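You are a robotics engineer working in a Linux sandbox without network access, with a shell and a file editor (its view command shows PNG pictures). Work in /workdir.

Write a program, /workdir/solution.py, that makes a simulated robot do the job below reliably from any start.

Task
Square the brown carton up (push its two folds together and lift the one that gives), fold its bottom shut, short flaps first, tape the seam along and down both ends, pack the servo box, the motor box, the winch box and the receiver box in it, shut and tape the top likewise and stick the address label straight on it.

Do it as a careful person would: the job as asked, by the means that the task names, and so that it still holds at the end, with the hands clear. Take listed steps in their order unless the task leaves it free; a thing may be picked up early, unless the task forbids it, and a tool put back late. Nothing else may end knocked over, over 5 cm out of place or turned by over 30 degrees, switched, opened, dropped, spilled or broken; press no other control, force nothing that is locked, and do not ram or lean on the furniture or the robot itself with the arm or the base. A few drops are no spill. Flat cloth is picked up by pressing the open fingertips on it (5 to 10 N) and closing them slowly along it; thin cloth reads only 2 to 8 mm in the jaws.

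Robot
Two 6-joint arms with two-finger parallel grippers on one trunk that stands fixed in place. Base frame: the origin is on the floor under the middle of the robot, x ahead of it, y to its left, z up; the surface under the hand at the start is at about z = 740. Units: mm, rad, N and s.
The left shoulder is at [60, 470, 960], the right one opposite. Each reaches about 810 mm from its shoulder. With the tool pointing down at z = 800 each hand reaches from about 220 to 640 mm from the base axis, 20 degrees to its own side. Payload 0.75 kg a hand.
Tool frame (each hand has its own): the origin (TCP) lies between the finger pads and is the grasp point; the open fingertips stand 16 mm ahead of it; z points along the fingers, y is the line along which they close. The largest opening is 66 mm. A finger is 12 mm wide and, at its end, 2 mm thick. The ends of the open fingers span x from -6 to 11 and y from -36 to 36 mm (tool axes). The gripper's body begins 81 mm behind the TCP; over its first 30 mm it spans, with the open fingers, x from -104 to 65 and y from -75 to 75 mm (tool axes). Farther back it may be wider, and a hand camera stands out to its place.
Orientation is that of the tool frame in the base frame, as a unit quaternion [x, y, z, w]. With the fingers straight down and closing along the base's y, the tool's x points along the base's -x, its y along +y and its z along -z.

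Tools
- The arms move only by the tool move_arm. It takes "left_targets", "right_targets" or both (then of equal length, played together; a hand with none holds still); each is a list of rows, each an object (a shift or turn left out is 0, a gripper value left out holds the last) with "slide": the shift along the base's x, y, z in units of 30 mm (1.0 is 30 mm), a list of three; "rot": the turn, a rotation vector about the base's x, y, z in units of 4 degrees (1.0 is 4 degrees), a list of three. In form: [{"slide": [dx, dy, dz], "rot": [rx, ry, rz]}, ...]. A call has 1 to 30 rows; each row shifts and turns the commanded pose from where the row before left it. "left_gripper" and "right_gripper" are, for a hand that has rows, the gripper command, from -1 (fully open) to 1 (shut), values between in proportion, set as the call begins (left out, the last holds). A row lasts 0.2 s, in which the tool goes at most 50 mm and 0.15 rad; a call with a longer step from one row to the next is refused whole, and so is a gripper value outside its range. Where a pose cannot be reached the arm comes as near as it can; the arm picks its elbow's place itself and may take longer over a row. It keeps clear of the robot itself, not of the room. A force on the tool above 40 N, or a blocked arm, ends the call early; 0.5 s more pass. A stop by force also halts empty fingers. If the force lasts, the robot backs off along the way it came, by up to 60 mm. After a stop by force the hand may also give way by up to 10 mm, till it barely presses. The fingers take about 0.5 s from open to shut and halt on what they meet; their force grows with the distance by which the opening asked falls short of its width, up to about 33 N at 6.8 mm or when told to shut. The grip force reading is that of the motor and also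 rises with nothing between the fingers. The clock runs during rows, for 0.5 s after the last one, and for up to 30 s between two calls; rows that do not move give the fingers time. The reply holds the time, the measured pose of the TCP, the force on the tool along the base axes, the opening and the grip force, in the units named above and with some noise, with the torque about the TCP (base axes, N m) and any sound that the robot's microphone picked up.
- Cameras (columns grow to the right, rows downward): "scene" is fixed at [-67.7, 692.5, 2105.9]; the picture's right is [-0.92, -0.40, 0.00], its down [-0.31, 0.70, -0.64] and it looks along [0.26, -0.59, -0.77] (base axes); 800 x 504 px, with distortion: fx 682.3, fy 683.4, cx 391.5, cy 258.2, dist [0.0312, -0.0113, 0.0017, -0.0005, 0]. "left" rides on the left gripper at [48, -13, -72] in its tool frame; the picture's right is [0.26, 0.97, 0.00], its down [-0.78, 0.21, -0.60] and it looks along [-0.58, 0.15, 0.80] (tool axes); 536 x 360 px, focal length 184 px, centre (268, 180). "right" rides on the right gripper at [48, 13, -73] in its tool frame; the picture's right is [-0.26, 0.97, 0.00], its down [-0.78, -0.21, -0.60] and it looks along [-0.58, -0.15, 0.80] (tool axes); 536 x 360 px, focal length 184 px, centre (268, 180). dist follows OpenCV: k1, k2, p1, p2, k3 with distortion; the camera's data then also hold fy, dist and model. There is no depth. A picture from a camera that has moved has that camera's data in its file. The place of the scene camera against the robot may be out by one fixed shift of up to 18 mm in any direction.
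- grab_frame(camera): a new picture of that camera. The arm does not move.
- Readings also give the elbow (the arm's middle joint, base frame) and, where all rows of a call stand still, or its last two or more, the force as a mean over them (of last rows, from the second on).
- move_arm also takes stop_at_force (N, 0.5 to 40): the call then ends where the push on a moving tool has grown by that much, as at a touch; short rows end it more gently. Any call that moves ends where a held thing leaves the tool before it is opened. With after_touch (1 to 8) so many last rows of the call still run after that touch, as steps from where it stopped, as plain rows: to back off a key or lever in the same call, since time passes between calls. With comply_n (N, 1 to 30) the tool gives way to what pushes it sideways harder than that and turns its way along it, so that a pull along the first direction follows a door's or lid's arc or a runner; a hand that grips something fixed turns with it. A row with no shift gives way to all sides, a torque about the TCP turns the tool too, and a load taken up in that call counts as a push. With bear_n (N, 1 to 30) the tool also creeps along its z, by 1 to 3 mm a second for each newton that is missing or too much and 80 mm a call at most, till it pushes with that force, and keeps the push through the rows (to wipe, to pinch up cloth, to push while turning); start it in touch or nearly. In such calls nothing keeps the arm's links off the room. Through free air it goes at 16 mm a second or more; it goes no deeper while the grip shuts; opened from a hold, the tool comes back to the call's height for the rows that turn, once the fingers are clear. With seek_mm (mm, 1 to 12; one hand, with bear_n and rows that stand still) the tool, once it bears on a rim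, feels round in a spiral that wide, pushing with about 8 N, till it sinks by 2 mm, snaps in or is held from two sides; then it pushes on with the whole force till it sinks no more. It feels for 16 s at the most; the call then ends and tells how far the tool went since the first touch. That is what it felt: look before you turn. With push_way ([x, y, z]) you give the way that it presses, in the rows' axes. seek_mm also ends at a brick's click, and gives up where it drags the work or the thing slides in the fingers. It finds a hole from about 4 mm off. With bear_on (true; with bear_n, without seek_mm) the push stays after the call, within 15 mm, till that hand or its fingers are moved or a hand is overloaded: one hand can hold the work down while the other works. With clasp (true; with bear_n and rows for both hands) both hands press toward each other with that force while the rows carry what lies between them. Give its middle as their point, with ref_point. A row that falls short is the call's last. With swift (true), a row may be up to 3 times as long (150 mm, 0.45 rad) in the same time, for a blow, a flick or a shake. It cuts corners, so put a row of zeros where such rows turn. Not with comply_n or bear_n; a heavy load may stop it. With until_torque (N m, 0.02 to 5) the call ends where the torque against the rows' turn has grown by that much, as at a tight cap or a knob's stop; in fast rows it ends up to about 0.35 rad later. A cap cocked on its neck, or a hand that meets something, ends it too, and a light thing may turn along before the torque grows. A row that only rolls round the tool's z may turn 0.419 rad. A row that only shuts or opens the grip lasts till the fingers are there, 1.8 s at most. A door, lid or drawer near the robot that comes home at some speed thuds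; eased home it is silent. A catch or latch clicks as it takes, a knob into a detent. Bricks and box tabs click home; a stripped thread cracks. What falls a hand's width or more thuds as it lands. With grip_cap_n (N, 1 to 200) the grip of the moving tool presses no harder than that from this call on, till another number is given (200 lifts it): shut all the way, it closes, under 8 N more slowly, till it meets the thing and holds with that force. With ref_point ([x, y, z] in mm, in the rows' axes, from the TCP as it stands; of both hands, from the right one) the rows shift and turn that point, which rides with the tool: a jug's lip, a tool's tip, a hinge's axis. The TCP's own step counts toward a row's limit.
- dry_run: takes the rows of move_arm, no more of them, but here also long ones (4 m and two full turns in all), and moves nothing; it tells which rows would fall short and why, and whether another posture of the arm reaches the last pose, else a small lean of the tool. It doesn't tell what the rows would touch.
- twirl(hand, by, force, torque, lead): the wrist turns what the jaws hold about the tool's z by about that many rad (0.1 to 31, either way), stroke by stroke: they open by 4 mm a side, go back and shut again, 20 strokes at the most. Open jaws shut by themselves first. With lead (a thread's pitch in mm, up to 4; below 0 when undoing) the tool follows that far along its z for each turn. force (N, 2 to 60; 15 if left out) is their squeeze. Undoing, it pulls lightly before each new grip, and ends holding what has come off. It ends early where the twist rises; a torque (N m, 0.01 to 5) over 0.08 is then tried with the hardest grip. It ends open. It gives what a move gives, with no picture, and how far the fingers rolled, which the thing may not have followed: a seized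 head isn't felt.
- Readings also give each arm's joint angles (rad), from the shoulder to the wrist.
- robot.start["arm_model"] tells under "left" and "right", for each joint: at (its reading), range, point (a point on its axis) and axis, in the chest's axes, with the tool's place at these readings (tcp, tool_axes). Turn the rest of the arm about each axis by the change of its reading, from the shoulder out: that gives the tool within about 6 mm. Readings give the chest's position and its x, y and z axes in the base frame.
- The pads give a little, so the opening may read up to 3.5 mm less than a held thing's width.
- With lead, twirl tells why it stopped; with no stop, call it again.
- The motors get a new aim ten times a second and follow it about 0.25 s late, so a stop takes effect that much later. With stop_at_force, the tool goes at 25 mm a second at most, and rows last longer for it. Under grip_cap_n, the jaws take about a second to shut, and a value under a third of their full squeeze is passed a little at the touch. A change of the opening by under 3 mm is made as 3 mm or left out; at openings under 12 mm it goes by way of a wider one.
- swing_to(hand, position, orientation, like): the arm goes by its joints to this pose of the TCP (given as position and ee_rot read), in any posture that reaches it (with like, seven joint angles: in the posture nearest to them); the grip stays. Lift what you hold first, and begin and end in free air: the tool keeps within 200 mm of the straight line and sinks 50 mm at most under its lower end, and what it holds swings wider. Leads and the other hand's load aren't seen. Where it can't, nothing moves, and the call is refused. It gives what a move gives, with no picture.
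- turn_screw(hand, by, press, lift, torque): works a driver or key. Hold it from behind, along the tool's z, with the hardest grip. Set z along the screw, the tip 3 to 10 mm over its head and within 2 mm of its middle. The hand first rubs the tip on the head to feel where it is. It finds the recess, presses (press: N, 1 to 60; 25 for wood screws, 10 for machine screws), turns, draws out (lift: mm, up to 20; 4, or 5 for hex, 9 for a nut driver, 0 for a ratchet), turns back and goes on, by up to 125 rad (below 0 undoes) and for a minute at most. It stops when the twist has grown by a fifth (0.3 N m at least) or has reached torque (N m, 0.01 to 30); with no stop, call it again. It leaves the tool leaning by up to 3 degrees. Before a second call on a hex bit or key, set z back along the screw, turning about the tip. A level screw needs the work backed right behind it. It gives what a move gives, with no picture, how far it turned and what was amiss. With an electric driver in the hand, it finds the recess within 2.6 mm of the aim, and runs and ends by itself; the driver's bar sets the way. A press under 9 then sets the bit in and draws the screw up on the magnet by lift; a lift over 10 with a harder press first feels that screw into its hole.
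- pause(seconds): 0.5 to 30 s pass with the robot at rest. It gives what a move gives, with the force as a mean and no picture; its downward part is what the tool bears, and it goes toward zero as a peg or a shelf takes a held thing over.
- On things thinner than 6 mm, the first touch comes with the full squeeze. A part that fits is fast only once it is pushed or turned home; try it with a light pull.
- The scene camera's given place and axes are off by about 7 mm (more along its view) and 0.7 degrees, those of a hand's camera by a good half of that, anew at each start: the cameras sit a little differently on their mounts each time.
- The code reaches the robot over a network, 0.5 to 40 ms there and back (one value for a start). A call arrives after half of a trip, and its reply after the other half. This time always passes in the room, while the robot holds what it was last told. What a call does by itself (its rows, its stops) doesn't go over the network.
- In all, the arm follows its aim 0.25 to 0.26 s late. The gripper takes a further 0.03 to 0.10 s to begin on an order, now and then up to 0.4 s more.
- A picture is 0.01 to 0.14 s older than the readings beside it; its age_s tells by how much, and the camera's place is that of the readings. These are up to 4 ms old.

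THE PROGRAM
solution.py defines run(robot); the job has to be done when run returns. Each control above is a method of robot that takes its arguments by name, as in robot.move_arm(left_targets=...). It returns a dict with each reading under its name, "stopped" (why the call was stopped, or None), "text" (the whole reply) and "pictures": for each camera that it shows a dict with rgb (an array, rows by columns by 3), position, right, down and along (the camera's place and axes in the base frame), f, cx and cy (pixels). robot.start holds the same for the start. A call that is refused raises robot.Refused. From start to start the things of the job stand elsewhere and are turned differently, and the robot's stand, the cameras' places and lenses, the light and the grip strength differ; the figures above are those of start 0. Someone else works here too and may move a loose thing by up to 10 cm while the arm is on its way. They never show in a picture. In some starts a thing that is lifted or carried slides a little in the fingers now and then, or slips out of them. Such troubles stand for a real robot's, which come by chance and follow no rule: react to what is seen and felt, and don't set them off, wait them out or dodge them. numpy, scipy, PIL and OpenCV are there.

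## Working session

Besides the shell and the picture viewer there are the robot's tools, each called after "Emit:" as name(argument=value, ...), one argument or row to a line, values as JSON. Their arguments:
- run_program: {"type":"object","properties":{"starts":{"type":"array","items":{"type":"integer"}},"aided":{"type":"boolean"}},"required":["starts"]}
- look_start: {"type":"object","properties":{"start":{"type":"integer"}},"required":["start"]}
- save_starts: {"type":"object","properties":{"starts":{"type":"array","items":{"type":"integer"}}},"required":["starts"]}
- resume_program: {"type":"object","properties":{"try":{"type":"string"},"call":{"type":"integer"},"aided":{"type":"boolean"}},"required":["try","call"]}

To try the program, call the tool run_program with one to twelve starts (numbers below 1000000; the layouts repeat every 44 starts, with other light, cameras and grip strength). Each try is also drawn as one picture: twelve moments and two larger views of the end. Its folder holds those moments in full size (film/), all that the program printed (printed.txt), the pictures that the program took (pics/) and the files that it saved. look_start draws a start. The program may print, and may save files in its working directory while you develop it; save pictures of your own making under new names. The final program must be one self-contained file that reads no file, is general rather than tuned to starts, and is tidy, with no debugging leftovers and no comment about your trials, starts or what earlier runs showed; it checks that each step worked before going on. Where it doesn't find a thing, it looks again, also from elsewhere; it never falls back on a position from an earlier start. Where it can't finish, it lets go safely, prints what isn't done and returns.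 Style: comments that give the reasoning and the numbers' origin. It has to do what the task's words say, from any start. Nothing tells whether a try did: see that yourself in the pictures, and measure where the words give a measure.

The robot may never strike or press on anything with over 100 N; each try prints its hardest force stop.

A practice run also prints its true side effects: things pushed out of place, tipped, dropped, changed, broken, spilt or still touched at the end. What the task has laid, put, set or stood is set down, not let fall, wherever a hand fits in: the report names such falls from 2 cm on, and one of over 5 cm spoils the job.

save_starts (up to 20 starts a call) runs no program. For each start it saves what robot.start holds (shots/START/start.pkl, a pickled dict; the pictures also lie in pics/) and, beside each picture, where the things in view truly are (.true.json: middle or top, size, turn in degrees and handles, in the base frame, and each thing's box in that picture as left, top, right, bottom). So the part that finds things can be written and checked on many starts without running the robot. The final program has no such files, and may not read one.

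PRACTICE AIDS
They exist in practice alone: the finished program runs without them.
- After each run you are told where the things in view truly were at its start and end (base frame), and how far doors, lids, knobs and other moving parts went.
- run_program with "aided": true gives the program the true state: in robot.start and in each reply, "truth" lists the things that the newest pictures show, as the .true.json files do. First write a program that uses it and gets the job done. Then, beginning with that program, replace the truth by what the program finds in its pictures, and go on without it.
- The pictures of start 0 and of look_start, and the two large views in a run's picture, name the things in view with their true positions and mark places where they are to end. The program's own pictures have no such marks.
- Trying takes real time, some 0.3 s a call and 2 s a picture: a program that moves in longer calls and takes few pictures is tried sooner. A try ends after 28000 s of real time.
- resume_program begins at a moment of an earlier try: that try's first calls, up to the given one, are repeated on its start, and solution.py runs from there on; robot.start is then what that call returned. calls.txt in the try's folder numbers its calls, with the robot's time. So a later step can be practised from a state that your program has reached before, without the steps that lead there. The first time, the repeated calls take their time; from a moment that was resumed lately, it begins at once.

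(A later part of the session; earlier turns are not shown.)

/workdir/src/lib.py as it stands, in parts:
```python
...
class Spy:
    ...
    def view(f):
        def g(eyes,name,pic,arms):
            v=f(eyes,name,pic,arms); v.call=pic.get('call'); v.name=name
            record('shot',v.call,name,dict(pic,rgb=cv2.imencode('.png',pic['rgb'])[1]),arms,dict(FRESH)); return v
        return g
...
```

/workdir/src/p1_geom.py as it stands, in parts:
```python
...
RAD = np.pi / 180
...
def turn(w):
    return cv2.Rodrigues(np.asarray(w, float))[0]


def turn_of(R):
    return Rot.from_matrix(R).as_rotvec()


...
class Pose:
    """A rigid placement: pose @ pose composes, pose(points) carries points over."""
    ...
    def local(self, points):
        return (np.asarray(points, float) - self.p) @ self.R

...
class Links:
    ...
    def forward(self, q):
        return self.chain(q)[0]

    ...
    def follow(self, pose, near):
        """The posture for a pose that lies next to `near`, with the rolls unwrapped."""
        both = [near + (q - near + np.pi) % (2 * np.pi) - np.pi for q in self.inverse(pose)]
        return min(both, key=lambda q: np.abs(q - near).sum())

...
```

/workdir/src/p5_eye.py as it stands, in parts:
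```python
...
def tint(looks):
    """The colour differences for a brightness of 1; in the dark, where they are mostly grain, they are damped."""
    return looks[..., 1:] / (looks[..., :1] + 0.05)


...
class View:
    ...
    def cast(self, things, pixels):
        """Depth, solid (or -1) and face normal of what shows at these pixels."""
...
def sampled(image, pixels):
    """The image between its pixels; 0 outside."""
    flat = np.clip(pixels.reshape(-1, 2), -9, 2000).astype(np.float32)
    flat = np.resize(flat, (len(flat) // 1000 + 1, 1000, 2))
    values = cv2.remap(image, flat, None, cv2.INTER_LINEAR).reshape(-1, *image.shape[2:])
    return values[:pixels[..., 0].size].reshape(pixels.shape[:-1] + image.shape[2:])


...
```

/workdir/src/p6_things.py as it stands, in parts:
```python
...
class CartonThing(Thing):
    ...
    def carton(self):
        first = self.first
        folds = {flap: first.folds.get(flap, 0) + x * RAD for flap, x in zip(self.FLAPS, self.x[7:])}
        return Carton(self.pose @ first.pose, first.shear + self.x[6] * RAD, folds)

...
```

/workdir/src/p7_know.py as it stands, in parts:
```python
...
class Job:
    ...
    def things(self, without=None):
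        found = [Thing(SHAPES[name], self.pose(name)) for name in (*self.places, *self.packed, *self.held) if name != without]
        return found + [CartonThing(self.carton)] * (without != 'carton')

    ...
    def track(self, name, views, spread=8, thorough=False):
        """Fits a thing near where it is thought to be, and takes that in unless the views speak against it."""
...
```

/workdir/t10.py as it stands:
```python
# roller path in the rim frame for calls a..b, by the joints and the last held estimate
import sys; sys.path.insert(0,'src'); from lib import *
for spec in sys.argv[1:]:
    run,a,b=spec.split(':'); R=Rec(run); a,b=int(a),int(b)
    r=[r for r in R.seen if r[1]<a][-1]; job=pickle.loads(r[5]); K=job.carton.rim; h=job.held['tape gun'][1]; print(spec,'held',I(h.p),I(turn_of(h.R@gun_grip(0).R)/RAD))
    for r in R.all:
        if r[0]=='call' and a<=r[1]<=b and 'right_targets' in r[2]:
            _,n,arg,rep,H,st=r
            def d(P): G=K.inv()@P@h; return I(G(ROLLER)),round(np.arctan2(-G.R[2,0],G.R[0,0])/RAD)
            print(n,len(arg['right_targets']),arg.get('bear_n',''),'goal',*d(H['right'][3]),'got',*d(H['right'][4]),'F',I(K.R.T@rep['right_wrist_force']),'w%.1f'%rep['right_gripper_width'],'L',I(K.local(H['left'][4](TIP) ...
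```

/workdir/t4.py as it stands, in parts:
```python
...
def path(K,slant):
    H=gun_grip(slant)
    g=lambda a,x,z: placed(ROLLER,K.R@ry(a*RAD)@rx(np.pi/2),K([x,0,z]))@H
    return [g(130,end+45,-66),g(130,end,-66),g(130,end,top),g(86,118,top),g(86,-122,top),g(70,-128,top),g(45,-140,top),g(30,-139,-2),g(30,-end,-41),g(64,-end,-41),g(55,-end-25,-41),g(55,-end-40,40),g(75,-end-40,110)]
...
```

```bash
cd /workdir && python t10.py 097/3:742:780 097/3:856:884 097/11:765:796 | cut -c1-170
```

```text
097/3:742:780 held [47,-18,-7] [0,7,0]
742 1  goal [139,4,-66] 130 got [139,4,-65] 130 F [8,6,-13] w21.6 L [-92,-7,2]
743 18 4 goal [136,4,4] 130 got [130,4,-1] 127 F [12,6,-13] w22.1 L [-92,-7,2] heard: rip, snap, rip, rip
744 6  goal [139,4,19] 120 got [122,5,29] 122 F [2,1,-12] w22.1 L [-92,-7,1] heard: rip
745 1  goal [139,4,19] 120 got [140,6,25] 119 F [0,0,0] w22.1 L [-92,-7,1]
746 1  goal [139,4,19] 120 got [140,2,20] 120 F [-4,-4,-1] w22.1 L [-92,-7,1]
747 21  goal [105,4,18] 86 got [103,1,17] 87 F [8,9,-9] w21.8 L [-91,-7,2]
748 1  goal [105,4,18] 86 got [105,2,17] 86 F [-4,-7,-1] w21.6 L [-91,-7,2]
749 21 5 goal [-20,4,15] 86 got [-14,14,14] 85 F [4,7,7] w21.6 L [-91,-7,2] heard: rip, rip, rip
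765 15 5 goal [-122,4,15] 86 got [-123,12,11] 87 F [0,-6,1] w21.6 L [-38,56,3] heard: rip, rip, rip
766 9  goal [-128,4,19] 70 got [-129,-1,6] 70 F [5,-8,-2] w21.6 L [-38,56,2]
767 1  goal [-128,4,19] 70 got [-128,0,8] 69 F [-5,6,-4] w21.6 L [-37,56,3]
768 1  goal [-128,4,19] 70 got [-123,2,12] 69 F [-6,10,-9] w21.6 L [-37,56,3]
769 1  goal [-128,4,19] 70 got [-126,4,19] 70 F [1,1,-12] w21.6 L [-37,56,3]
770 14  goal [-140,4,15] 45 got [-143,4,17] 46 F [8,-6,0] w21.6 L [-36,56,2]
771 1  goal [-140,4,15] 45 got [-140,3,15] 45 F [7,-8,-1] w21.6 L [-36,56,2]
772 9  goal [-139,4,-2] 30 got [-141,4,-4] 30 F [7,-6,-1] w21.6 L [-36,56,2]
773 12 3 goal [-136,4,-41] 30 got [-134,6,-42] 31 F [-2,-4,1] w21.8 L [-36,56,2]
774 10 3 goal [-136,4,-41] 44 got [-131,3,-45] 44 F [-9,6,-13] w22.1 L [-36,56,3]
775 6 3 goal [-136,4,-41] 52 got [-132,4,-42] 52 F [-9,7,-13] w22.1 L [-36,56,3] heard: snap
776 5 3 goal [-136,4,-41] 58 got [-134,3,-43] 59 F [-9,8,-13] w22.1 L [-36,56,2]
777 5 3 goal [-136,4,-41] 64 got [-136,3,-43] 65 F [-9,6,-11] w22.1 L [-36,56,2]
778 9  goal [-161,4,-41] 55 got [-152,4,-36] 55 F [6,-7,0] w22.1 L [-36,56,2]
779 1  goal [-161,4,-41] 55 got [-160,3,-41] 55 F [7,-7,0] w22.1 L [-36,56,2]
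780 12  goal [-176,4,40] 55 got [-176,4,39] 54 F [1,0,-13] w22.1 L [-36,56,2]
097/3:856:884 held [48,-18,-8] [0,7,1]
856 1  goal [139,4,-66] 130 got [139,5,-66] 130 F [8,5,-14] w21.6 L [-83,2,4]
857 18 4 goal [136,4,4] 130 got [133,4,-1] 127 F [12,5,-14] w21.8 L [-83,2,4] heard: rip
858 6  goal [139,4,19] 120 got [122,3,29] 122 F [0,0,-12] w22.1 L [-83,2,4]
859 1  goal [139,4,19] 120 got [138,4,27] 119 F [-5,-6,-2] w22.1 L [-83,2,4]
860 1  goal [139,4,19] 120 got [140,5,20] 119 F [-8,-6,0] w22.1 L [-83,2,4]
861 21  goal [105,4,18] 86 got [105,3,16] 87 F [7,9,-11] w21.6 L [-83,2,3]
862 21 5 goal [-20,4,15] 86 got [-12,15,15] 84 F [4,8,7] w21.6 L [-82,2,3] heard: rip, rip
872 15 5 goal [-122,4,15] 86 got [-116,14,15] 85 F [4,-6,7] w21.6 L [-56,55,3] heard: snap, rip
873 9  goal [-128,4,19] 70 got [-135,-3,3] 71 F [5,-8,-2] w21.6 L [-56,55,2]
874 1  goal [-128,4,19] 70 got [-131,0,6] 70 F [-6,7,-6] w21.6 L [-56,55,2]
875 1  goal [-128,4,19] 70 got [-124,3,16] 69 F [-5,10,-10] w21.6 L [-56,55,3]
876 1  goal [-128,4,19] 70 got [-126,5,19] 70 F [-3,8,-8] w21.6 L [-55,55,3]
877 14  goal [-140,4,15] 45 got [-140,5,16] 46 F [8,-6,1] w21.6 L [-55,55,3]
878 1  goal [-140,4,15] 45 got [-140,4,15] 45 F [7,-8,-1] w21.6 L [-55,55,3]
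879 9  goal [-139,4,-2] 30 got [-139,4,-1] 30 F [7,-5,0] w21.6 L [-55,55,2]
880 12 3 goal [-136,4,-41] 30 got [-135,6,-40] 31 F [-1,-5,4] w21.8 L [-55,55,3] heard: rip
881 10 3 goal [-136,4,-41] 44 got [-131,4,-40] 44 F [-8,6,-13] w22.1 L [-54,55,3]
882 6 3 goal [-136,4,-41] 52 got [-133,4,-41] 53 F [-9,5,-14] w22.1 L [-54,55,3] heard: snap
883 5 3 goal [-136,4,-41] 58 got [-134,4,-41] 59 F [-8,6,-13] w22.1 L [-54,55,3]
884 5 3 goal [-136,4,-41] 64 got [-134,3,-41] 65 F [-8,7,-14] w22.1 L [-54,55,3]
097/11:765:796 held [49,-19,-6] [0,6,0]
765 1  goal [139,0,-65] 130 got [139,0,-66] 130 F [13,11,-14] w21.6 L [-95,-6,0]
766 18 4 goal [136,0,5] 130 got [132,-2,1] 127 F [16,9,-13] w22.3 L [-95,-6,0] heard: rip
767 6  goal [139,0,19] 120 got [123,0,30] 122 F [0,-2,-12] w22.1 L [-95,-6,0] heard: rip
768 1  goal [139,0,19] 120 got [137,2,25] 119 F [0,1,-2] w22.1 L [-95,-6,0]
769 1  goal [139,0,19] 120 got [141,2,24] 120 F [1,2,0] w21.8 L [-95,-6,0]
770 1  goal [139,0,19] 120 got [140,-1,19] 120 F [2,2,0] w21.8 L [-95,-6,0]
771 21  goal [105,0,18] 86 got [102,-1,14] 87 F [9,11,-9] w21.6 L [-95,-6,0]
772 1  goal [105,0,18] 86 got [104,0,16] 86 F [7,10,-9] w21.6 L [-95,-6,0]
773 21 5 goal [-20,0,15] 86 got [-11,12,14] 84 F [5,9,7] w21.6 L [-95,-6,0] heard: rip, rip, rip
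784 15 5 goal [-122,0,15] 86 got [-114,14,14] 85 F [2,10,8] w21.6 L [-54,56,2] heard: rip, rip, rip
785 10  goal [-128,0,19] 70 got [-135,-19,-11] 70 F [1,-1,-15] w21.6 L [-53,56,3]
786 2  goal [-128,0,19] 70 got [-129,0,15] 70 F [0,0,-12] w21.6 L [-52,56,4]
787 1  goal [-128,0,19] 70 got [-128,2,22] 70 F [-3,12,-9] w21.6 L [-52,56,3]
788 1  goal [-128,0,19] 70 got [-128,1,22] 70 F [-2,4,1] w21.6 L [-52,56,3]
789 1  goal [-128,0,19] 70 got [-129,0,20] 70 F [3,-10,-5] w21.6 L [-52,56,3]
790 14  goal [-141,0,15] 45 got [-143,1,16] 46 F [6,-9,0] w21.6 L [-52,56,3]
791 10  goal [-140,0,-2] 30 got [-138,0,-1] 30 F [6,-8,1] w21.6 L [-52,56,3]
792 12 3 goal [-137,0,-41] 30 got [-131,6,-36] 31 F [-6,1,3] w22.1 L [-52,56,4] heard: rip
793 10 3 goal [-137,0,-41] 44 got [-121,1,-43] 45 F [-8,9,-12] w22.9 L [-52,56,2] heard: snap, rip, snap
794 6 3 goal [-137,0,-40] 52 got [-118,2,-41] 53 F [-10,9,-10] w23.1 L [-52,56,2]
795 5 3 goal [-136,0,-40] 58 got [-119,3,-38] 59 F [-10,9,-7] w23.1 L [-52,56,2]
796 5 3 goal [-136,0,-40] 64 got [-119,3,-36] 66 F [-9,9,-7] w23.5 L [-52,56,2]
```

```bash
cd /workdir && sed -n 95,190p src/p1_geom.py && cat > t12.py <<'E'
# does the wrench tell the lag (aim - reading)?
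import sys; sys.path.insert(0,'src'); from lib import *
np.set_printoptions(precision=2)
D={'left':[],'right':[]}
for run in sys.argv[1:]:
    R=Rec(run); cmd={}; arms={h:Arm(h) for h in D}
    for r in R.all:
        if r[0]!='call': continue
        _,n,arg,rep,H,st=r
        for h,a in arms.items():
            q=np.array(rep[h+'_joint angles'])[[0,1,3,4,5,6]]; L=a.told
            if 'position' in arg:
                if arg['hand']==h: cmd[h]=Pose(arg['position'],Rot.from_quat(arg['orientation']).as_matrix())
                continue
            rows=arg.get(h+'_targets')
            if not rows: continue
            if rep['stopped'] or arg.get('bear_n'): cmd.pop(h,None); continue
            if h not in cmd:
                if n<3: cmd[h]=L.forward(H[h][0])
                else: continue
            for row in rows: cmd[h]=Pose(cmd[h].p+30*np.array(row['slide']),turn(np.array(row.get('rot',[0,0,0]))*4*RAD)@cmd[h].R)
            try: qa=L.follow(cmd[h],q)
            except Exception: continue
            if np.abs(qa-q).max()>.1 or abs(q[4])<.3: continue
            J=np.array([np.r_[(L.forward(q+1e-5*e).p-L.forward(q).p)/1e-5/1000,turn_of(L.forward(q+1e-5*e).R@L.forward(q).R.T)/1e-5] for e in np.eye(6)])
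            w=np.r_[rep[h+'_wrist_force'],rep[h+'_ft_torque']]
            D[h].append(np.r_[qa-q,J@w,a.sag(q)])
for h,d in D.items():
    d=np.array(d); print(h,len(d))
    for j in range(6):
        A=np.c_[d[:,6+j],d[:,12+j],np.ones(len(d))]; c=np.linalg.lstsq(A,d[:,j],rcond=None)[0]; res=d[:,j]-A@c
        print(j,'K',round(1/c[0]),'sag',round(c[1],2),'c',round(c[2]/RAD,2),'sd lag',round((d[:,j]+d[:,12+j]).std()/RAD,2),'res',round(res.std()/RAD,3),'med',round(np.median(np.abs(res))/RAD,3))
E
python t12.py 097/0 097/3 097/11 097/14
```

```text
    return Pose(x[:3], turn(x[3:6] * RAD))


def placed(point, R, at):
    """The pose with axes R whose own point `point` lies at `at`."""
    return Pose(np.asarray(at, float) - R @ np.asarray(point, float), R)


DOWN = frame(-Z, x=-X)
TIP = vec(2, 0, 16)     # the middle between the fingertips, in the tool frame


def lean(toward, tilt, roll):
    """Tool axes: tilted from straight down toward a bearing, in degrees. Roll 0 has the camera below."""
    return rz(toward * RAD) @ ry(-tilt * RAD) @ DOWN @ rz(roll * RAD)


def leans(towards, tilts, rolls, axes=np.eye(3)):
    return [axes @ lean(*angles) for angles in product(towards, tilts, rolls)]

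# ---------------------------------------------------------------- the arms' kinematics

SIDE = {'left': 1, 'right': -1}
# Links and joint ranges as in robot.start["arm_model"], without its fixed third joint. The first
# joint ends where dry_run has the arm meet the body.
UPPER, FORE, HAND = vec(60, 0, 300), 300.0, 200.0
Q_LOW = vec(-3.054, -1.815, 0.035, -3.054, -1.832, -3.054)
Q_HIGH = vec(1.91, 1.221, 3.106, 3.054, 2.199, 3.054)


def joint_room(q):
    return min((q - Q_LOW).min(), (Q_HIGH - q).min())


class Links:
    """How an arm's six joint angles place its tool; the left arm mirrors the right."""

    def __init__(self, hand, error=Pose()):
        self.hand, self.side = hand, SIDE[hand]
        self.shoulder = Pose((60, 470 * self.side, 960)) @ error

    def chain(self, q):
        """Tool pose, elbow and wrist."""
        m = -self.side
        R = self.shoulder.R @ rz(m * q[0]) @ ry(q[1])
        elbow = self.shoulder.p + R @ UPPER
        R = R @ ry(q[2])
        wrist = elbow + R[:, 2] * FORE
        R = R @ rz(m * q[3]) @ ry(q[4]) @ rz(m * q[5])
        return Pose(wrist + R[:, 2] * HAND, R), elbow, wrist

    def forward(self, q):
        return self.chain(q)[0]

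    def slack(self, pose):
        """By how many mm the arm is short of full stretch at a tool pose."""
        return np.linalg.norm(UPPER) + FORE - np.linalg.norm(pose.p - pose.R[:, 2] * HAND - self.shoulder.p)

    def inverse(self, pose):
        """Both wrist postures for a tool pose."""
        m = -self.side
        d = self.shoulder.local(pose.p - pose.R[:, 2] * HAND)
        upper, r = np.linalg.norm(UPPER), np.linalg.norm(d)
        bend = np.arccos(np.clip((r * r - upper ** 2 - FORE ** 2) / (2 * upper * FORE), -1, 1))
        crank = np.arctan2(UPPER[0], UPPER[2])
        yaw = np.arctan2(d[1], d[0])
        q2 = (np.arctan2(np.hypot(d[0], d[1]), d[2]) - crank
              - np.arctan2(FORE * np.sin(bend), upper + FORE * np.cos(bend)))
        M = (self.shoulder.R @ rz(yaw) @ ry(q2 + bend + crank)).T @ pose.R
        return [vec(m * yaw, q2, bend + crank, m * np.arctan2(s * M[1, 2], s * M[0, 2]),
                    s * np.arccos(np.clip(M[2, 2], -1, 1)), m * np.arctan2(s * M[2, 1], -s * M[2, 0]))
                for s in (1, -1)]

    def follow(self, pose, near):
        """The posture for a pose that lies next to `near`, with the rolls unwrapped."""
        both = [near + (q - near + np.pi) % (2 * np.pi) - np.pi for q in self.inverse(pose)]
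        return min(both, key=lambda q: np.abs(q - near).sum())

    def postures(self, pose):
        """The postures that reach a pose with some room to the joints' stops."""
        return [q for q in self.inverse(pose) if joint_room(q) > 0.1] if self.slack(pose) > 4 else []

    def traced(self, q, poses):
        """The postures along poses, starting next to q; None if the arm cannot follow them."""
        track = []
        for pose in poses:
            before, q = q, self.follow(pose, q)
            if self.slack(pose) < 3 or joint_room(q) < 0.06 or (track and np.abs(q - before).max() > 0.9):
                return None
            track.append(q)
        return track

    def jacobian(self, q):
        """How the fingertips move (mm) for a radian of each joint."""
        here = self.forward(q)(TIP)
        return np.array([self.forward(q + 1e-4 * e)(TIP) - here for e in np.eye(6)]) / 1e-4
left 149
0 K 11402 sag 0.0 c 0.09 sd lag 0.45 res 0.446 med 0.219
1 K -201 sag -0.1 c -0.83 sd lag 1.42 res 1.229 med 0.808
2 K -256 sag -1.16 c 0.54 sd lag 1.33 res 1.164 med 0.514
3 K 220 sag -3.17 c -0.1 sd lag 1.16 res 1.115 med 0.676
4 K 40376 sag -1.07 c 0.03 sd lag 0.8 res 0.803 med 0.428
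5 K 78 sag 0.0 c 0.13 sd lag 1.29 res 1.284 med 0.612
right 231
0 K -1227 sag 0.0 c 0.1 sd lag 0.34 res 0.341 med 0.196
1 K -135 sag -1.06 c 0.51 sd lag 1.48 res 1.133 med 0.49
2 K -296 sag 1.92 c -0.76 sd lag 0.91 res 0.682 med 0.397
3 K 20653 sag -3.77 c -0.21 sd lag 0.88 res 0.782 med 0.335
4 K 668 sag -1.79 c -0.43 sd lag 0.81 res 0.799 med 0.406
5 K -22 sag 0.0 c 0.26 sd lag 1.17 res 1.109 med 0.419
```

```bash
cd /workdir && cat > t12.py <<'E'
# does the wrench tell the lag (aim - reading)?
import sys; sys.path.insert(0,'src'); from lib import *
np.set_printoptions(precision=2)
D={'left':[],'right':[]}
def jac(L,q):
    P=L.forward(q); return np.array([np.r_[(L.forward(q+1e-5*e).p-P.p)/1e-5/1000,turn_of(L.forward(q+1e-5*e).R@P.R.T)/1e-5] for e in np.eye(6)])
for run in sys.argv[1:]:
    R=Rec(run); prev=None; arms={h:Arm(h) for h in D}
    for r in R.all:
        if r[0]!='call': continue
        _,n,arg,rep,H,st=r
        for h,a in arms.items():
            rows=arg.get(h+'_targets')
            if not rows or not prev or rep['stopped'] or arg.get('bear_n') or len(rows)>3 or prev[0]!=n-1 or prev[1]['stopped'] or prev[2].get('bear_n'): continue
            L=a.told; qs=[np.array(x[h+'_joint angles'])[[0,1,3,4,5,6]] for x in (prev[1],rep)]
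            if abs(qs[0][4])<.4: continue
            cmd=L.forward(qs[0])
            for row in rows: cmd=Pose(cmd.p+30*np.array(row['slide']),turn(np.array(row.get('rot',[0,0,0]))*4*RAD)@cmd.R)
            qa=L.follow(cmd,qs[1])
            if np.abs(qa-qs[0]).max()>.1: continue
            t=[jac(L,q)@np.r_[x[h+'_wrist_force'],x[h+'_ft_torque']] for q,x in zip(qs,(prev[1],rep))]
            D[h].append(np.r_[qa-qs[1],t[1]-t[0]])
        prev=(n,rep,arg)
for h,d in D.items():
    d=np.array(d); print(h,len(d))
    for j in range(6):
        k=np.ones(len(d),bool)
        for _ in range(4):
            c=(d[k,6+j]@d[k,j])/(d[k,6+j]@d[k,6+j]); res=d[:,j]-c*d[:,6+j]; k=np.abs(res)<4*np.median(np.abs(res))
        print(j,'K',round(1/c),'sd',round(d[:,j].std()/RAD,2),'res',round(res.std()/RAD,3),'med',round(np.median(np.abs(res))/RAD,3))
E
python t12.py 097/0 097/3 097/11 097/14
```

```text
left 395
0 K -929 sd 0.18 res 0.171 med 0.096
1 K -244 sd 1.03 res 0.766 med 0.341
2 K -515 sd 0.69 res 0.474 med 0.238
3 K -308 sd 0.43 res 0.416 med 0.253
4 K -3955 sd 0.35 res 0.352 med 0.226
5 K -779 sd 0.5 res 0.5 med 0.306
right 565
0 K -840 sd 0.2 res 0.19 med 0.122
1 K -194 sd 0.88 res 0.655 med 0.282
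2 K -404 sd 0.48 res 0.284 med 0.187
3 K 3995 sd 0.37 res 0.366 med 0.225
4 K 36702 sd 0.34 res 0.336 med 0.23
5 K -49 sd 0.42 res 0.413 med 0.244
```

```bash
cd /workdir && sed -n 1,110p src/p6_things.py; python - <<'E'
import sys; sys.path.insert(0,'src'); from lib import *
R=Rec('097/3')
for r in R.all:
    if r[0]=='call' and r[1] in(743,745): print({k:v for k,v in r[3].items() if not k.startswith(('left','right','chest','text'))})
E
```

```text
# ---------------------------------------------------------------- the things' shapes

def drum(middle, radius, low, high, paint):
    ring = [(middle[0] + radius * np.cos(a), middle[1] + radius * np.sin(a)) for a in np.arange(20) * np.pi / 10]
    return Solid([(x, y, z) for x, y in ring for z in (low, high)], paint)


def centred(size, paint):
    return cuboid(-np.array(size) / 2, np.array(size) / 2, paint)


def finger(side, width):
    """The front 46 mm of a finger, a wedge with a knife edge, as its pictures show it."""
    corners = [(x, 0, 16) for x in (-2.4, 8)] + [(x, y, -30) for x in (-18, 16.7) for y in (4.2, 21.9)]
    return (np.array(corners) + Y * width / 2) * (1, side, 1)


# Sizes as measured on pictures. The goods, in the order of the task, lie with their long side along y.
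GOODS = {'servo box': 'blue', 'motor box': 'red', 'winch box': 'green', 'receiver box': 'yellow'}
SIZES = {'servo box': (48, 66, 32), 'motor box': (44, 68, 40), 'winch box': (46, 64, 36), 'receiver box': (44, 60, 24),
         'board': (190, 200, 9), 'label': (114, 76, 0.5)}
SHAPES = {name: [centred(SIZES[name], paint)] for name, paint in {**GOODS, 'board': 'wood', 'label': 'white'}.items()}
# The feeder, in the frame of the label that lies on it.
SHAPES['feeder'] = SHAPES['label'] + [cuboid((-33, -60, -75), (85, 60, -1), 'dark')]
# Held by one end, the label bends 13 degrees down after its first third.
SHAPES['loose label'] = [cuboid((0, -38, 0), (38, 38, 0.5), 'white'),
                         Solid(Pose((38, 0, 0), ry(13 * RAD))(list(product((0, 76), (-38, 38), (0, 0.5)))), 'white')]
# The tape gun lying on its side: origin in its middle, x toward the roller, z up.
SHAPES['tape gun'] = [drum((38.5, 8.2), 55, -24, 23.6, 'orange'), drum((38.5, 8.2), 36.5, -24.5, 24.1, 'red'),
                      cuboid((-154, -28.8, -14), (-22, -8.6, 14), 'red')]
ON_TABLE = vec(1, 1, 0, 0, 0, 0.5)      # a spread for what can only slide and turn


class HeldThing(Thing):
    """Between the jaws a thing can slide along them and swivel, but hardly move across."""

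    def __init__(self, solids, tool, guess, spread):
        super().__init__(solids, guess, spread * vec(1, 0.15, 1, 0.2, 1.5, 0.3))
        self.tool = tool

    @property
    def pose(self):
        return self.tool @ nudge(self.x) @ self.guess


class CartonThing(Thing):
    """The carton with its shear and its flaps' angles as further unknowns."""

    FLAPS = list(product(WALLS, ('top', 'bottom')))
    PLATES = [cuboid((0, -length / 2, -CARD / 2), (height, length / 2, CARD / 2), 'card')
              for _, length, height in Carton(Pose()).plates().values()]

    def __init__(self, carton, spread=(0,) * 6, shear=0, flaps=None):
        super().__init__(self.PLATES, Pose(carton.middle), [*spread, shear] + [(flaps or {}).get(f, 0) for f in self.FLAPS])
        self.first = Carton(self.guess.inv() @ carton.pose, carton.shear, carton.folds)

    @property
    def carton(self):
        first = self.first
        folds = {flap: first.folds.get(flap, 0) + x * RAD for flap, x in zip(self.FLAPS, self.x[7:])}
        return Carton(self.pose @ first.pose, first.shear + self.x[6] * RAD, folds)

    def poses(self):
        return [pose for pose, _, _ in self.carton.plates().values()]


# ---------------------------------------------------------------- the cameras

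def nominal_mount(hand):
    s = SIDE[hand]
    return Pose((48.3, -12.75 * s, -72.6), frame((-0.577, 0.153 * s, 0.802), x=(0.256 * s, 0.967, 0)))


def table_grey(pictures):
    """The table's colour in a camera: of all that is neither dark nor glaring, it is the bluest wide patch."""
    rgb = np.concatenate([cv2.blur(p['rgb'], (5, 5))[::4, ::4].reshape(-1, 3) for p in pictures]).astype(float) + 1
    light = rgb.mean(1)
    rgb = rgb[(light > 0.5 * np.percentile(light, 80)) & (rgb.max(1) < 240)]
    blueness = rgb[:, 2] / rgb[:, 0]
    low, high = np.percentile(blueness, (80, 95))
    return np.median(rgb[(blueness >= low) & (blueness <= high)], axis=0)


class Eyes:
    """The three cameras, with the errors of their places, of their lenses and of the joints' readings."""

    def __init__(self, body):
        self.body = body
        self.grey = {}
        self.slack = 0      # by how many mm the scene camera may yield to the hands' cameras
        self.joints = {hand: Unknown([1.6] * 6 + [3.5, 3.5, 2, 0.25, 0.25, 0]) for hand in SIDE}      # see Arm.correct
        # Shift and turn of each camera, and per cent of its focal length.
        self.errors = {name: Unknown([3] * 3 + [0.3] * 3 + [1.5]) for name in SIDE}
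        self.errors['scene'] = Unknown([12] * 3 + [0.6] * 3 + [1])

    def error(self, name):
        x = self.errors[name].x
        return nudge(x) @ Pose(R=np.diag([1 + x[6] / 100] * 2 + [1]))

    def shoot(self, name):
        """A picture, with the arms as they stood."""
        return name, self.body.robot.grab_frame(camera=name)['pictures'][name], [arm.holding() for arm in self.body.arms]

    def view(self, name, picture, arms):
        if name == 'scene':
            given = Pose(picture['position'], np.column_stack([picture[k] for k in ('right', 'down', 'along')]))
            stray = Unknown([self.slack] * 3 + [0] * 3)
            view = View(picture, self.grey[name], lambda: given @ nudge(stray.x) @ self.error(name), [stray, self.errors[name]])
        else:
{'stopped': None, 'time_s': 1042.0, 'heard': 'rip, snap, rip, rip', 'stops so far': '2, the hardest at 40 N'}
{'stopped': None, 'time_s': 1044.5, 'stops so far': '2, the hardest at 40 N'}
```

```bash
cd /workdir && sed -n 1,260p src/p5_eye.py
```

```text
# ---------------------------------------------------------------- seeing

# Colours as red, green and blue, where the grey table has 1 in each.
PAINTS = {'table': (1, 1, 1), 'card': (1.22, 0.98, 0.69), 'wood': (1.4, 1.18, 0.88), 'dark': (0.3, 0.3, 0.3),
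          'white': (1.6, 1.6, 1.6), 'orange': (1.05, 0.66, 0.26), 'red': (1.2, 0.42, 0.38), 'blue': (0.5, 0.72, 1.1),
          'green': (0.5, 0.85, 0.52), 'yellow': (1.45, 1.22, 0.3)}
PAINT = {name: k for k, name in enumerate(PAINTS)}
# Brightness and two colour differences. Shadows on grey change the first alone.
CHANNELS = np.array([[1 / 3, 1 / 3, 1 / 3], [1, -1, 0], [0, 1, -1]])
LOOKS = np.array(list(PAINTS.values())) @ CHANNELS.T


def tint(looks):
    """The colour differences for a brightness of 1; in the dark, where they are mostly grain, they are damped."""
    return looks[..., 1:] / (looks[..., :1] + 0.05)


def slope(profile):
    return (profile[:, 3:-1] - profile[:, 1:-3] + (profile[:, 4:] - profile[:, :-4]) / 2) / 1.5


def part_of(change, expected):
    return (change @ expected[..., None])[..., 0] / ((expected ** 2).sum(1, keepdims=True) + 0.01)


class Unknown:
    """Numbers that the pictures are to tell; each begins at 0 and may be off by about its spread."""

    def __init__(self, spread):
        self.spread = np.array(spread, float)
        self.x = np.zeros(len(self.spread))

    def varied(self, function):
        """What the function gives with each free number raised by a little, in turn."""
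        found = []
        for k in np.flatnonzero(self.spread):
            self.x[k] += LITTLE
            found.append(function())
            self.x[k] -= LITTLE
        return found


LITTLE = 0.01


class Solid:
    """A convex body of one colour."""

    def __init__(self, corners, paint):
        self.corners, self.paint = np.array(corners, float), PAINT[paint]
        planes = ConvexHull(self.corners).equations
        self.planes = planes[np.unique(planes.round(3) + 0.0, axis=0, return_index=True)[1]]
        on = np.abs(self.corners @ self.planes[:, :3].T + self.planes[:, 3]) < 0.02
        self.edges = np.array([self.corners[[i, j]] for i in range(len(on)) for j in range(i) if (on[i] & on[j]).sum() > 1])


def cuboid(low, high, paint):
    return Solid(list(product(*zip(low, high))), paint)


class Thing(Unknown):
    """Solids that move as one, about a first guess of their pose."""

    def __init__(self, solids, guess, spread=(0,) * 6):
        super().__init__(spread)
        self.solids, self.guess = solids, guess

    @property
    def pose(self):
        return Pose(self.guess.p + self.x[:3], turn(self.x[3:6] * RAD) @ self.guess.R)

    def poses(self):
        return [self.pose] * len(self.solids)

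    def moved(self, motion):
        thing = copy(self)
        thing.guess, thing.x = motion @ self.pose, np.r_[[0.0] * 6, self.x[6:]]
        return thing


def stacked(things):
    """Axes and places of all the things' solids."""
    poses = [pose for thing in things for pose in thing.poses()]
    return np.array([pose.R for pose in poses]), np.array([pose.p for pose in poses])


class View:
    """A picture without distortion or colour cast. `camera` gives its pose from the `unknowns`."""

    def __init__(self, picture, grey, camera, unknowns=()):
        rgb = np.asarray(picture['rgb'], np.float32)
        self.f, self.centre = picture['f'], vec(picture['cx'], picture['cy'])
        if picture.get('dist') is not None:
            ideal, real = ([[self.f, 0, self.centre[0]], [0, fy, self.centre[1]], [0, 0, 1]] for fy in (self.f, picture['fy']))
            rgb = cv2.undistort(rgb, np.array(real), np.array(picture['dist'], float), None, np.array(ideal))
        self.image = (rgb / grey @ CHANNELS.T).astype(np.float32)
        self.camera, self.unknowns = camera, list(unknowns)
        self.clear = np.zeros(rgb.shape[:2], np.float32)      # 0 where the robot is in the way
        self.clear[3:-3, 3:-3] = 1

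    def frozen(self):
        """The same view with the camera taken as known."""
        view, camera = copy(self), self.camera()
        view.camera, view.unknowns = lambda: camera, []
        return view

    def pixels(self, points, camera=None):
        local = (camera or self.camera()).local(points)
        return self.f * local[..., :2] / np.maximum(local[..., 2:], 1) + self.centre

    def blank(self, image, points, camera, grow=0):
        """Sets all within the outline round these points to 0."""
        outline = cv2.convexHull(np.clip(self.pixels(points, camera), -5000, 5000).round().astype(np.int32))
        cv2.fillConvexPoly(image, outline, 0)
        cv2.polylines(image, [outline], True, 0, 2 * grow + 1)

    def hide_balls(self, balls):
        camera = self.camera()
        ring = np.array([rz(a)[0] for a in np.arange(8) * np.pi / 4]) * 1.1
        for *middle, radius in balls[camera.local(balls[:, :3])[:, 2] > balls[:, 3]]:
            self.blank(self.clear, middle + ring @ frame(middle - camera.p, x=camera.R[:, 0]).T * (radius + 3), camera)

    def likeness(self, paint):
        """How much each pixel has this colour, from 0 to 1. Glare makes colours paler."""
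        image = cv2.blur(self.image, (3, 3))
        seen, own = tint(image), (LOOKS[paint, 1:] / LOOKS[paint, 0]).astype(np.float32)
        if not own.any():
            return np.clip(image[..., 0] / LOOKS[paint, 0], 0, 1) ** 2 * (np.abs(seen).sum(-1) < 0.25)
        strength = np.linalg.norm(own)
        nearest = np.clip(seen @ own / strength ** 2, 0.75, 1.25)[..., None] * own
        return np.exp(-((seen - nearest) ** 2).sum(-1) / (0.02 + 0.22 * strength) ** 2)

    def cast(self, things, pixels):
        """Depth, solid (or -1) and face normal of what shows at these pixels."""
        camera = self.camera()
        rays = np.column_stack([(pixels - self.centre) / self.f, np.ones(len(pixels))]) @ np.linalg.inv(camera.R)
        depth, which, normal = np.full(len(rays), np.inf), np.full(len(rays), -1), np.zeros((len(rays), 3))
        solids = [pair for thing in things for pair in zip(thing.solids, thing.poses())]
        for k, (solid, pose) in enumerate(solids):
            normals = solid.planes[:, :3] @ pose.R.T
            slope = normals @ rays.T + 1e-12
            t = -(solid.planes[:, 3] + normals @ (camera.p - pose.p))[:, None] / slope
            entries = np.where(slope < 0, t, -np.inf)
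            entry = entries.max(0)
            hit = (entry > 0) & (entry < depth) & (entry < np.where(slope > 0, t, np.inf).min(0))
            depth[hit], which[hit], normal[hit] = entry[hit], k, normals[entries[:, hit].argmax(0)]
        return depth, which, normal


def sampled(image, pixels):
    """The image between its pixels; 0 outside."""
    flat = np.clip(pixels.reshape(-1, 2), -9, 2000).astype(np.float32)
    flat = np.resize(flat, (len(flat) // 1000 + 1, 1000, 2))
    values = cv2.remap(image, flat, None, cv2.INTER_LINEAR).reshape(-1, *image.shape[2:])
    return values[:pixels[..., 0].size].reshape(pixels.shape[:-1] + image.shape[2:])


class Edges:
    """Points on those edges of the things that should show in a view, and how the picture changes across them."""

    def __init__(self, view, things, sought, reach):
        self.view, camera = view, view.camera()
        solids = [solid for thing in things for solid in thing.solids]
        self.owner = np.array([k for k, thing in enumerate(things) for _ in thing.solids])
        R, p = stacked(things)
        index = np.concatenate([[k] * len(s.edges) for k, s in enumerate(solids) if things[self.owner[k]] in sought])
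        ends = np.concatenate([s.edges for k, s in enumerate(solids) if things[self.owner[k]] in sought])
        # A point for every 6 pixels of an edge, but no nearer together than 4 mm.
        world = ends @ R[index].transpose(0, 2, 1) + p[index, None]
        apart_px = np.linalg.norm(np.diff(view.pixels(world), axis=1)[:, 0], axis=1)
        counts = np.minimum(apart_px / 6, np.linalg.norm(ends[:, 1] - ends[:, 0], axis=1) / 4).round().astype(int)
        edge = np.repeat(np.arange(len(ends)), counts)
        part = (np.arange(len(edge)) - np.repeat(np.cumsum(counts) - counts, counts) + 0.5) / counts[edge]
        self.solid, self.local = index[edge], ends[edge, 0] + part[:, None] * (ends[edge, 1] - ends[edge, 0])
        points = self.points(R, p)
        self.at, self.depth = view.pixels(points), camera.local(points)[:, 2]
        along = view.pixels(points + 0.01 * (world[edge, 1] - world[edge, 0])) - self.at
        # A step across is a pixel, or up to three where a thing is so near that a pixel is under 1.4 mm.
        self.across = along[:, ::-1] * (1, -1) / (np.linalg.norm(along, axis=1, keepdims=True) + 1e-9)
        self.across *= np.clip(1.4 * view.f / np.maximum(self.depth, 20), 1, 3)[:, None]
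        self.keep((self.depth > 20) & (sampled(view.clear, self.at) > 0.99))

        # What lies on either side tells whether an edge shows, and as a change of colour or of shade alone.
        here, a, b = (view.cast(things, self.at + side * self.across) for side in (0, -1.2, 1.2))
        paints = np.array([solid.paint for solid in solids] + [PAINT['table']])
        self.sides = np.stack([LOOKS[paints[a[1]]], LOOKS[paints[b[1]]]], axis=1)
        self.plain = paints[a[1]] == paints[b[1]]
        stepped = np.abs(np.minimum(a[0], 5000) - np.minimum(b[0], 5000)) > 15 + 0.05 * self.depth
        creased = (a[1] >= 0) & (b[1] >= 0) & (((a[2] * b[2]).sum(1) < 0.7) | stepped)
        self.keep((here[0] > self.depth - 2) & (~self.plain | creased & (reach < 8)))

        self.step = np.linalg.norm(self.across, axis=1)
        self.grain = view.f / self.depth / self.step      # steps to a millimetre
        self.offsets = np.arange(-reach, reach + 1.0)
        line = self.at[:, None] + np.arange(-reach - 2, reach + 3)[:, None] * self.across[:, None]
        beside = self.across[:, None, ::-1] * (1.5, -1.5)
        profile = sum(sampled(view.image, line + k * beside) for k in (-1, 0, 1)) / 3
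        light = np.clip((profile[:, 4:, 0] + profile[:, :-4, 0]) / 2, 0.35, 1.0)
        change = np.diff(self.sides, axis=1)[:, 0]
        change[np.abs(change[:, 1:]).sum(1) > 0.3, 0] = 0
        # The plain change places an edge best; that of the tint also shows where one side lies in shadow.
        coloured = np.maximum(part_of(slope(profile), change) / light,
                              0.8 * part_of(slope(tint(profile)), np.diff(tint(self.sides), axis=1)[:, 0]))
        self.strength = np.where(self.plain[:, None], np.abs(slope(profile)[..., 0]) * 2 / light, coloured)
        clear = sampled(view.clear, line)
        self.strength *= (clear[:, 4:] > 0.99) & (clear[:, :-4] > 0.99)

    def keep(self, wanted):
        for name in ('solid', 'local', 'at', 'depth', 'across', 'sides', 'plain'):
            if hasattr(self, name):
                setattr(self, name, getattr(self, name)[wanted])

    def points(self, R, p):
        return (R[self.solid] @ self.local[..., None])[..., 0] + p[self.solid]

    def place(self, R, p, camera):
        """How many steps across each point has moved since the picture was read."""
        return ((self.view.pixels(self.points(R, p), camera) - self.at) * self.across).sum(1) / self.step ** 2

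    def match(self, place, width):
        """How far each point is from the likeliest edge within about `width` steps, and how distinct that edge is."""
        before, peak, after = self.strength[:, :-2], self.strength[:, 1:-1], self.strength[:, 2:]
        miss = self.offsets[1:-1] + 0.5 * (before - after) / np.minimum(before + after - 2 * peak, -1e-6) - place[:, None]
        distinct = np.clip((peak - 0.12) / 0.35, 0, 1) * (peak >= before) * (peak > after)
        trust = distinct / (1 + (miss / width) ** 2) ** 2
        best = np.arange(len(miss)), (trust * np.sqrt(np.clip(peak, 0, 1))).argmax(1)
        return np.where(trust[best] > 0, miss[best], 0), trust[best]


class Match(namedtuple('Match', 'shown part doubt support')):
    """How many points of a thing's colour edges should show, what part of them does, by about how many mm
    (a degree counts as one) its pose may be off, and by how many points all its edges speak for it."""

    @property
    def score(self):
        return self.part * self.shown / (self.shown + 10)

    @property
    def sure(self):
        return self.part > 0.75 and self.shown > 20 and self.doubt < 4

    @property
    def refuted(self):
        return self.shown > 25 and self.part < 0.6


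def fit(views, things, sought, widths=(8, 4, 2, 1.2)):
    """Moves the sought things and the views' unknowns till the edges match, looking ever less far for them."""
    unknowns = list({id(u): u for u in [*sought, *(u for view in views for u in view.unknowns)]}.values())
    free = [(u, k) for u in unknowns for k in np.flatnonzero(u.spread)]
    columns = {id(u): [j for j, (owner, _) in enumerate(free) if owner is u] for u in unknowns}
    prior = np.array([u.spread[k] ** -2 for u, k in free])
    for width in widths:
        edges = [Edges(view, things, sought, int(2 * width + 2)) for view in views]
        for _ in range(4):
            normal, pull = np.diag(prior), -prior * [u.x[k] for u, k in free]
            R, p = stacked(things)
            moved = [pair for thing in sought for pair in thing.varied(lambda: stacked(things))]
            for edge in edges:
```

```bash
cd /workdir && cat > t13.py <<'E'
import sys; sys.path.insert(0,'src'); from lib import *
for run in sys.argv[1:]:
    R=Rec(run); cks=[r for r in R.all if r[0]=='ck']
    for a,b in zip(cks,cks[1:]+[(0,9999)]):
        if a[2]!='tape_holds': continue
        best=np.full(18,-9.);br=np.zeros(18)
        for r in R.seen:
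            if a[1]<r[1]<=min(b[1],a[1]+14) and r[2]=='carton' and len(r[3])==1:
                job,name,(view,)=R.at(r[1]); job.track('carton',[view],3)
                spots = [(side * (LONG + CARD) / 2, z) for side in (-1, 1) for z in (-12, -26, -40)] + [(x, CARD) for x in range(-110, 111, 20)]
                points = job.carton.rim([[(x, y, z) for y in (-12, 12, -40, 40)] for x, z in spots])
                pixels, depth = view.pixels(points), view.camera().local(points)[..., 2]
                clear = ((np.abs(view.cast(job.things(), pixels.reshape(-1, 2))[0].reshape(depth.shape) - depth) < 12) & (sampled(view.clear, pixels) > 0.99)).all(1)
                L=sampled(cv2.blur(view.image, (3, 3)), pixels); o=tint(L).sum(-1); c=o[:,:2].min(1)-o[:,2:].mean(1); l=L[:,:2,0].min(1)/(L[:,2:,0].max(1)+1e-6)
                best=np.where(clear,np.maximum(best,c),best); br=np.where(clear,np.maximum(br,l),br)
        print(run,a[1],' '.join('%3d'%max(-99,100*x) for x in best)); print(' '*len(f'{run} {a[1]}'),' '.join('%3d'%(100*x) for x in br))
E
python t13.py 097/0 097/3 097/11 097/14
```

```text
097/0 371  69  70  67  24  24  18  65  62  61  62  61  63  63  59  58  59  40 -31
           90  93  95  97  94  98 109  86  85  85  87  88  88  91 101 118 147 177
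097/0 500  71  69  70  25  26  26  62  60  61  62  62  60  59  60  58  57 -34 -55
           94  92  90  94  93  90  81  82  84  84  85  86  87  90  96 105 122 153
097/0 560  73  71  73  25  25  25  63  63  61  63  60  62  63  60  57  58  42  49
           88  88  92  87  89  91  92  86  86  87  88  87  88  91  97  99 109 136
097/3 298  72  71  71  33  30  29  59  58  57  55  54  56  56  57  57  57  57  62
           84  86  85  91  92  93  80  84  77  80  86  89  86  84  87  92  99 114
097/3 808   1   0   1  34  33  35  59  58  57  57  56  55  56  59  59  57  57  73
           89  86  85  86  88  88  71  75  80  83  84  83  84  87  92  94  98 109
097/3 915  62  59  59  32  31  32  57  58  56  55  54  54  56  57  58  57  56  70
           87  92  92  87  87  89  70  75  79  83  84  74  76  80  86  87  96 107
097/11 335  65  68  68  33  29  21  58  56  55  53  56  60  58  59  59  59  58  59
            85  82  81  92  92  93  76  75  77  85  84  86  86  84  87  95 105 127
097/11 828  62  60  60  36  40  33  56  57  57  55  57  59  58  58  59  60  57  74
            84  90  90  88  87  89  83  74  75  65  68  72  75  81  81  81  98 113
097/14 295   2   2   1  36  32  22  63  58  60  60  58  63  63  63  64  61  59  67
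            96  92  90  92  92  92  78  81  83  84  87  87  85  87  91  92  96 110
097/14 397   1   0   0  33  34  21  61  60  63  61  60  60  62  60  62  60  60  66
            93  91  92  93  91  95  79  84  85  83  88  87  85  86  91  95  96 111
097/14 503   0   1   0  37  34  27  64  60  60  58  60  63  60  62  60  59  57  66
            94  92  92  94  92  95  85  81  85  84  87  87  85  89  89  91  98 110
097/14 980   1   0   0  48  46  37  59  60  59  60  60  60  62  61  59  60  58  76
            91  89  90  90  86  90  69  75  80  83  83  77  79  83  87  91  96 113
097/14 1079   1   0   0  47  47  34  61  57  60  60  63  59  60  59  60  62  58  77
             89  90  90  87  87  88  69  75  80  81  81  78  78  84  87  92  97 109
097/14 1182   5   1   0  46  46  35  62  62  57  60  61  63  61  62  60  62  59  77
             87  89  90  87  88  92  70  75  79  81  82  78  79  82  87  93  97 107
```

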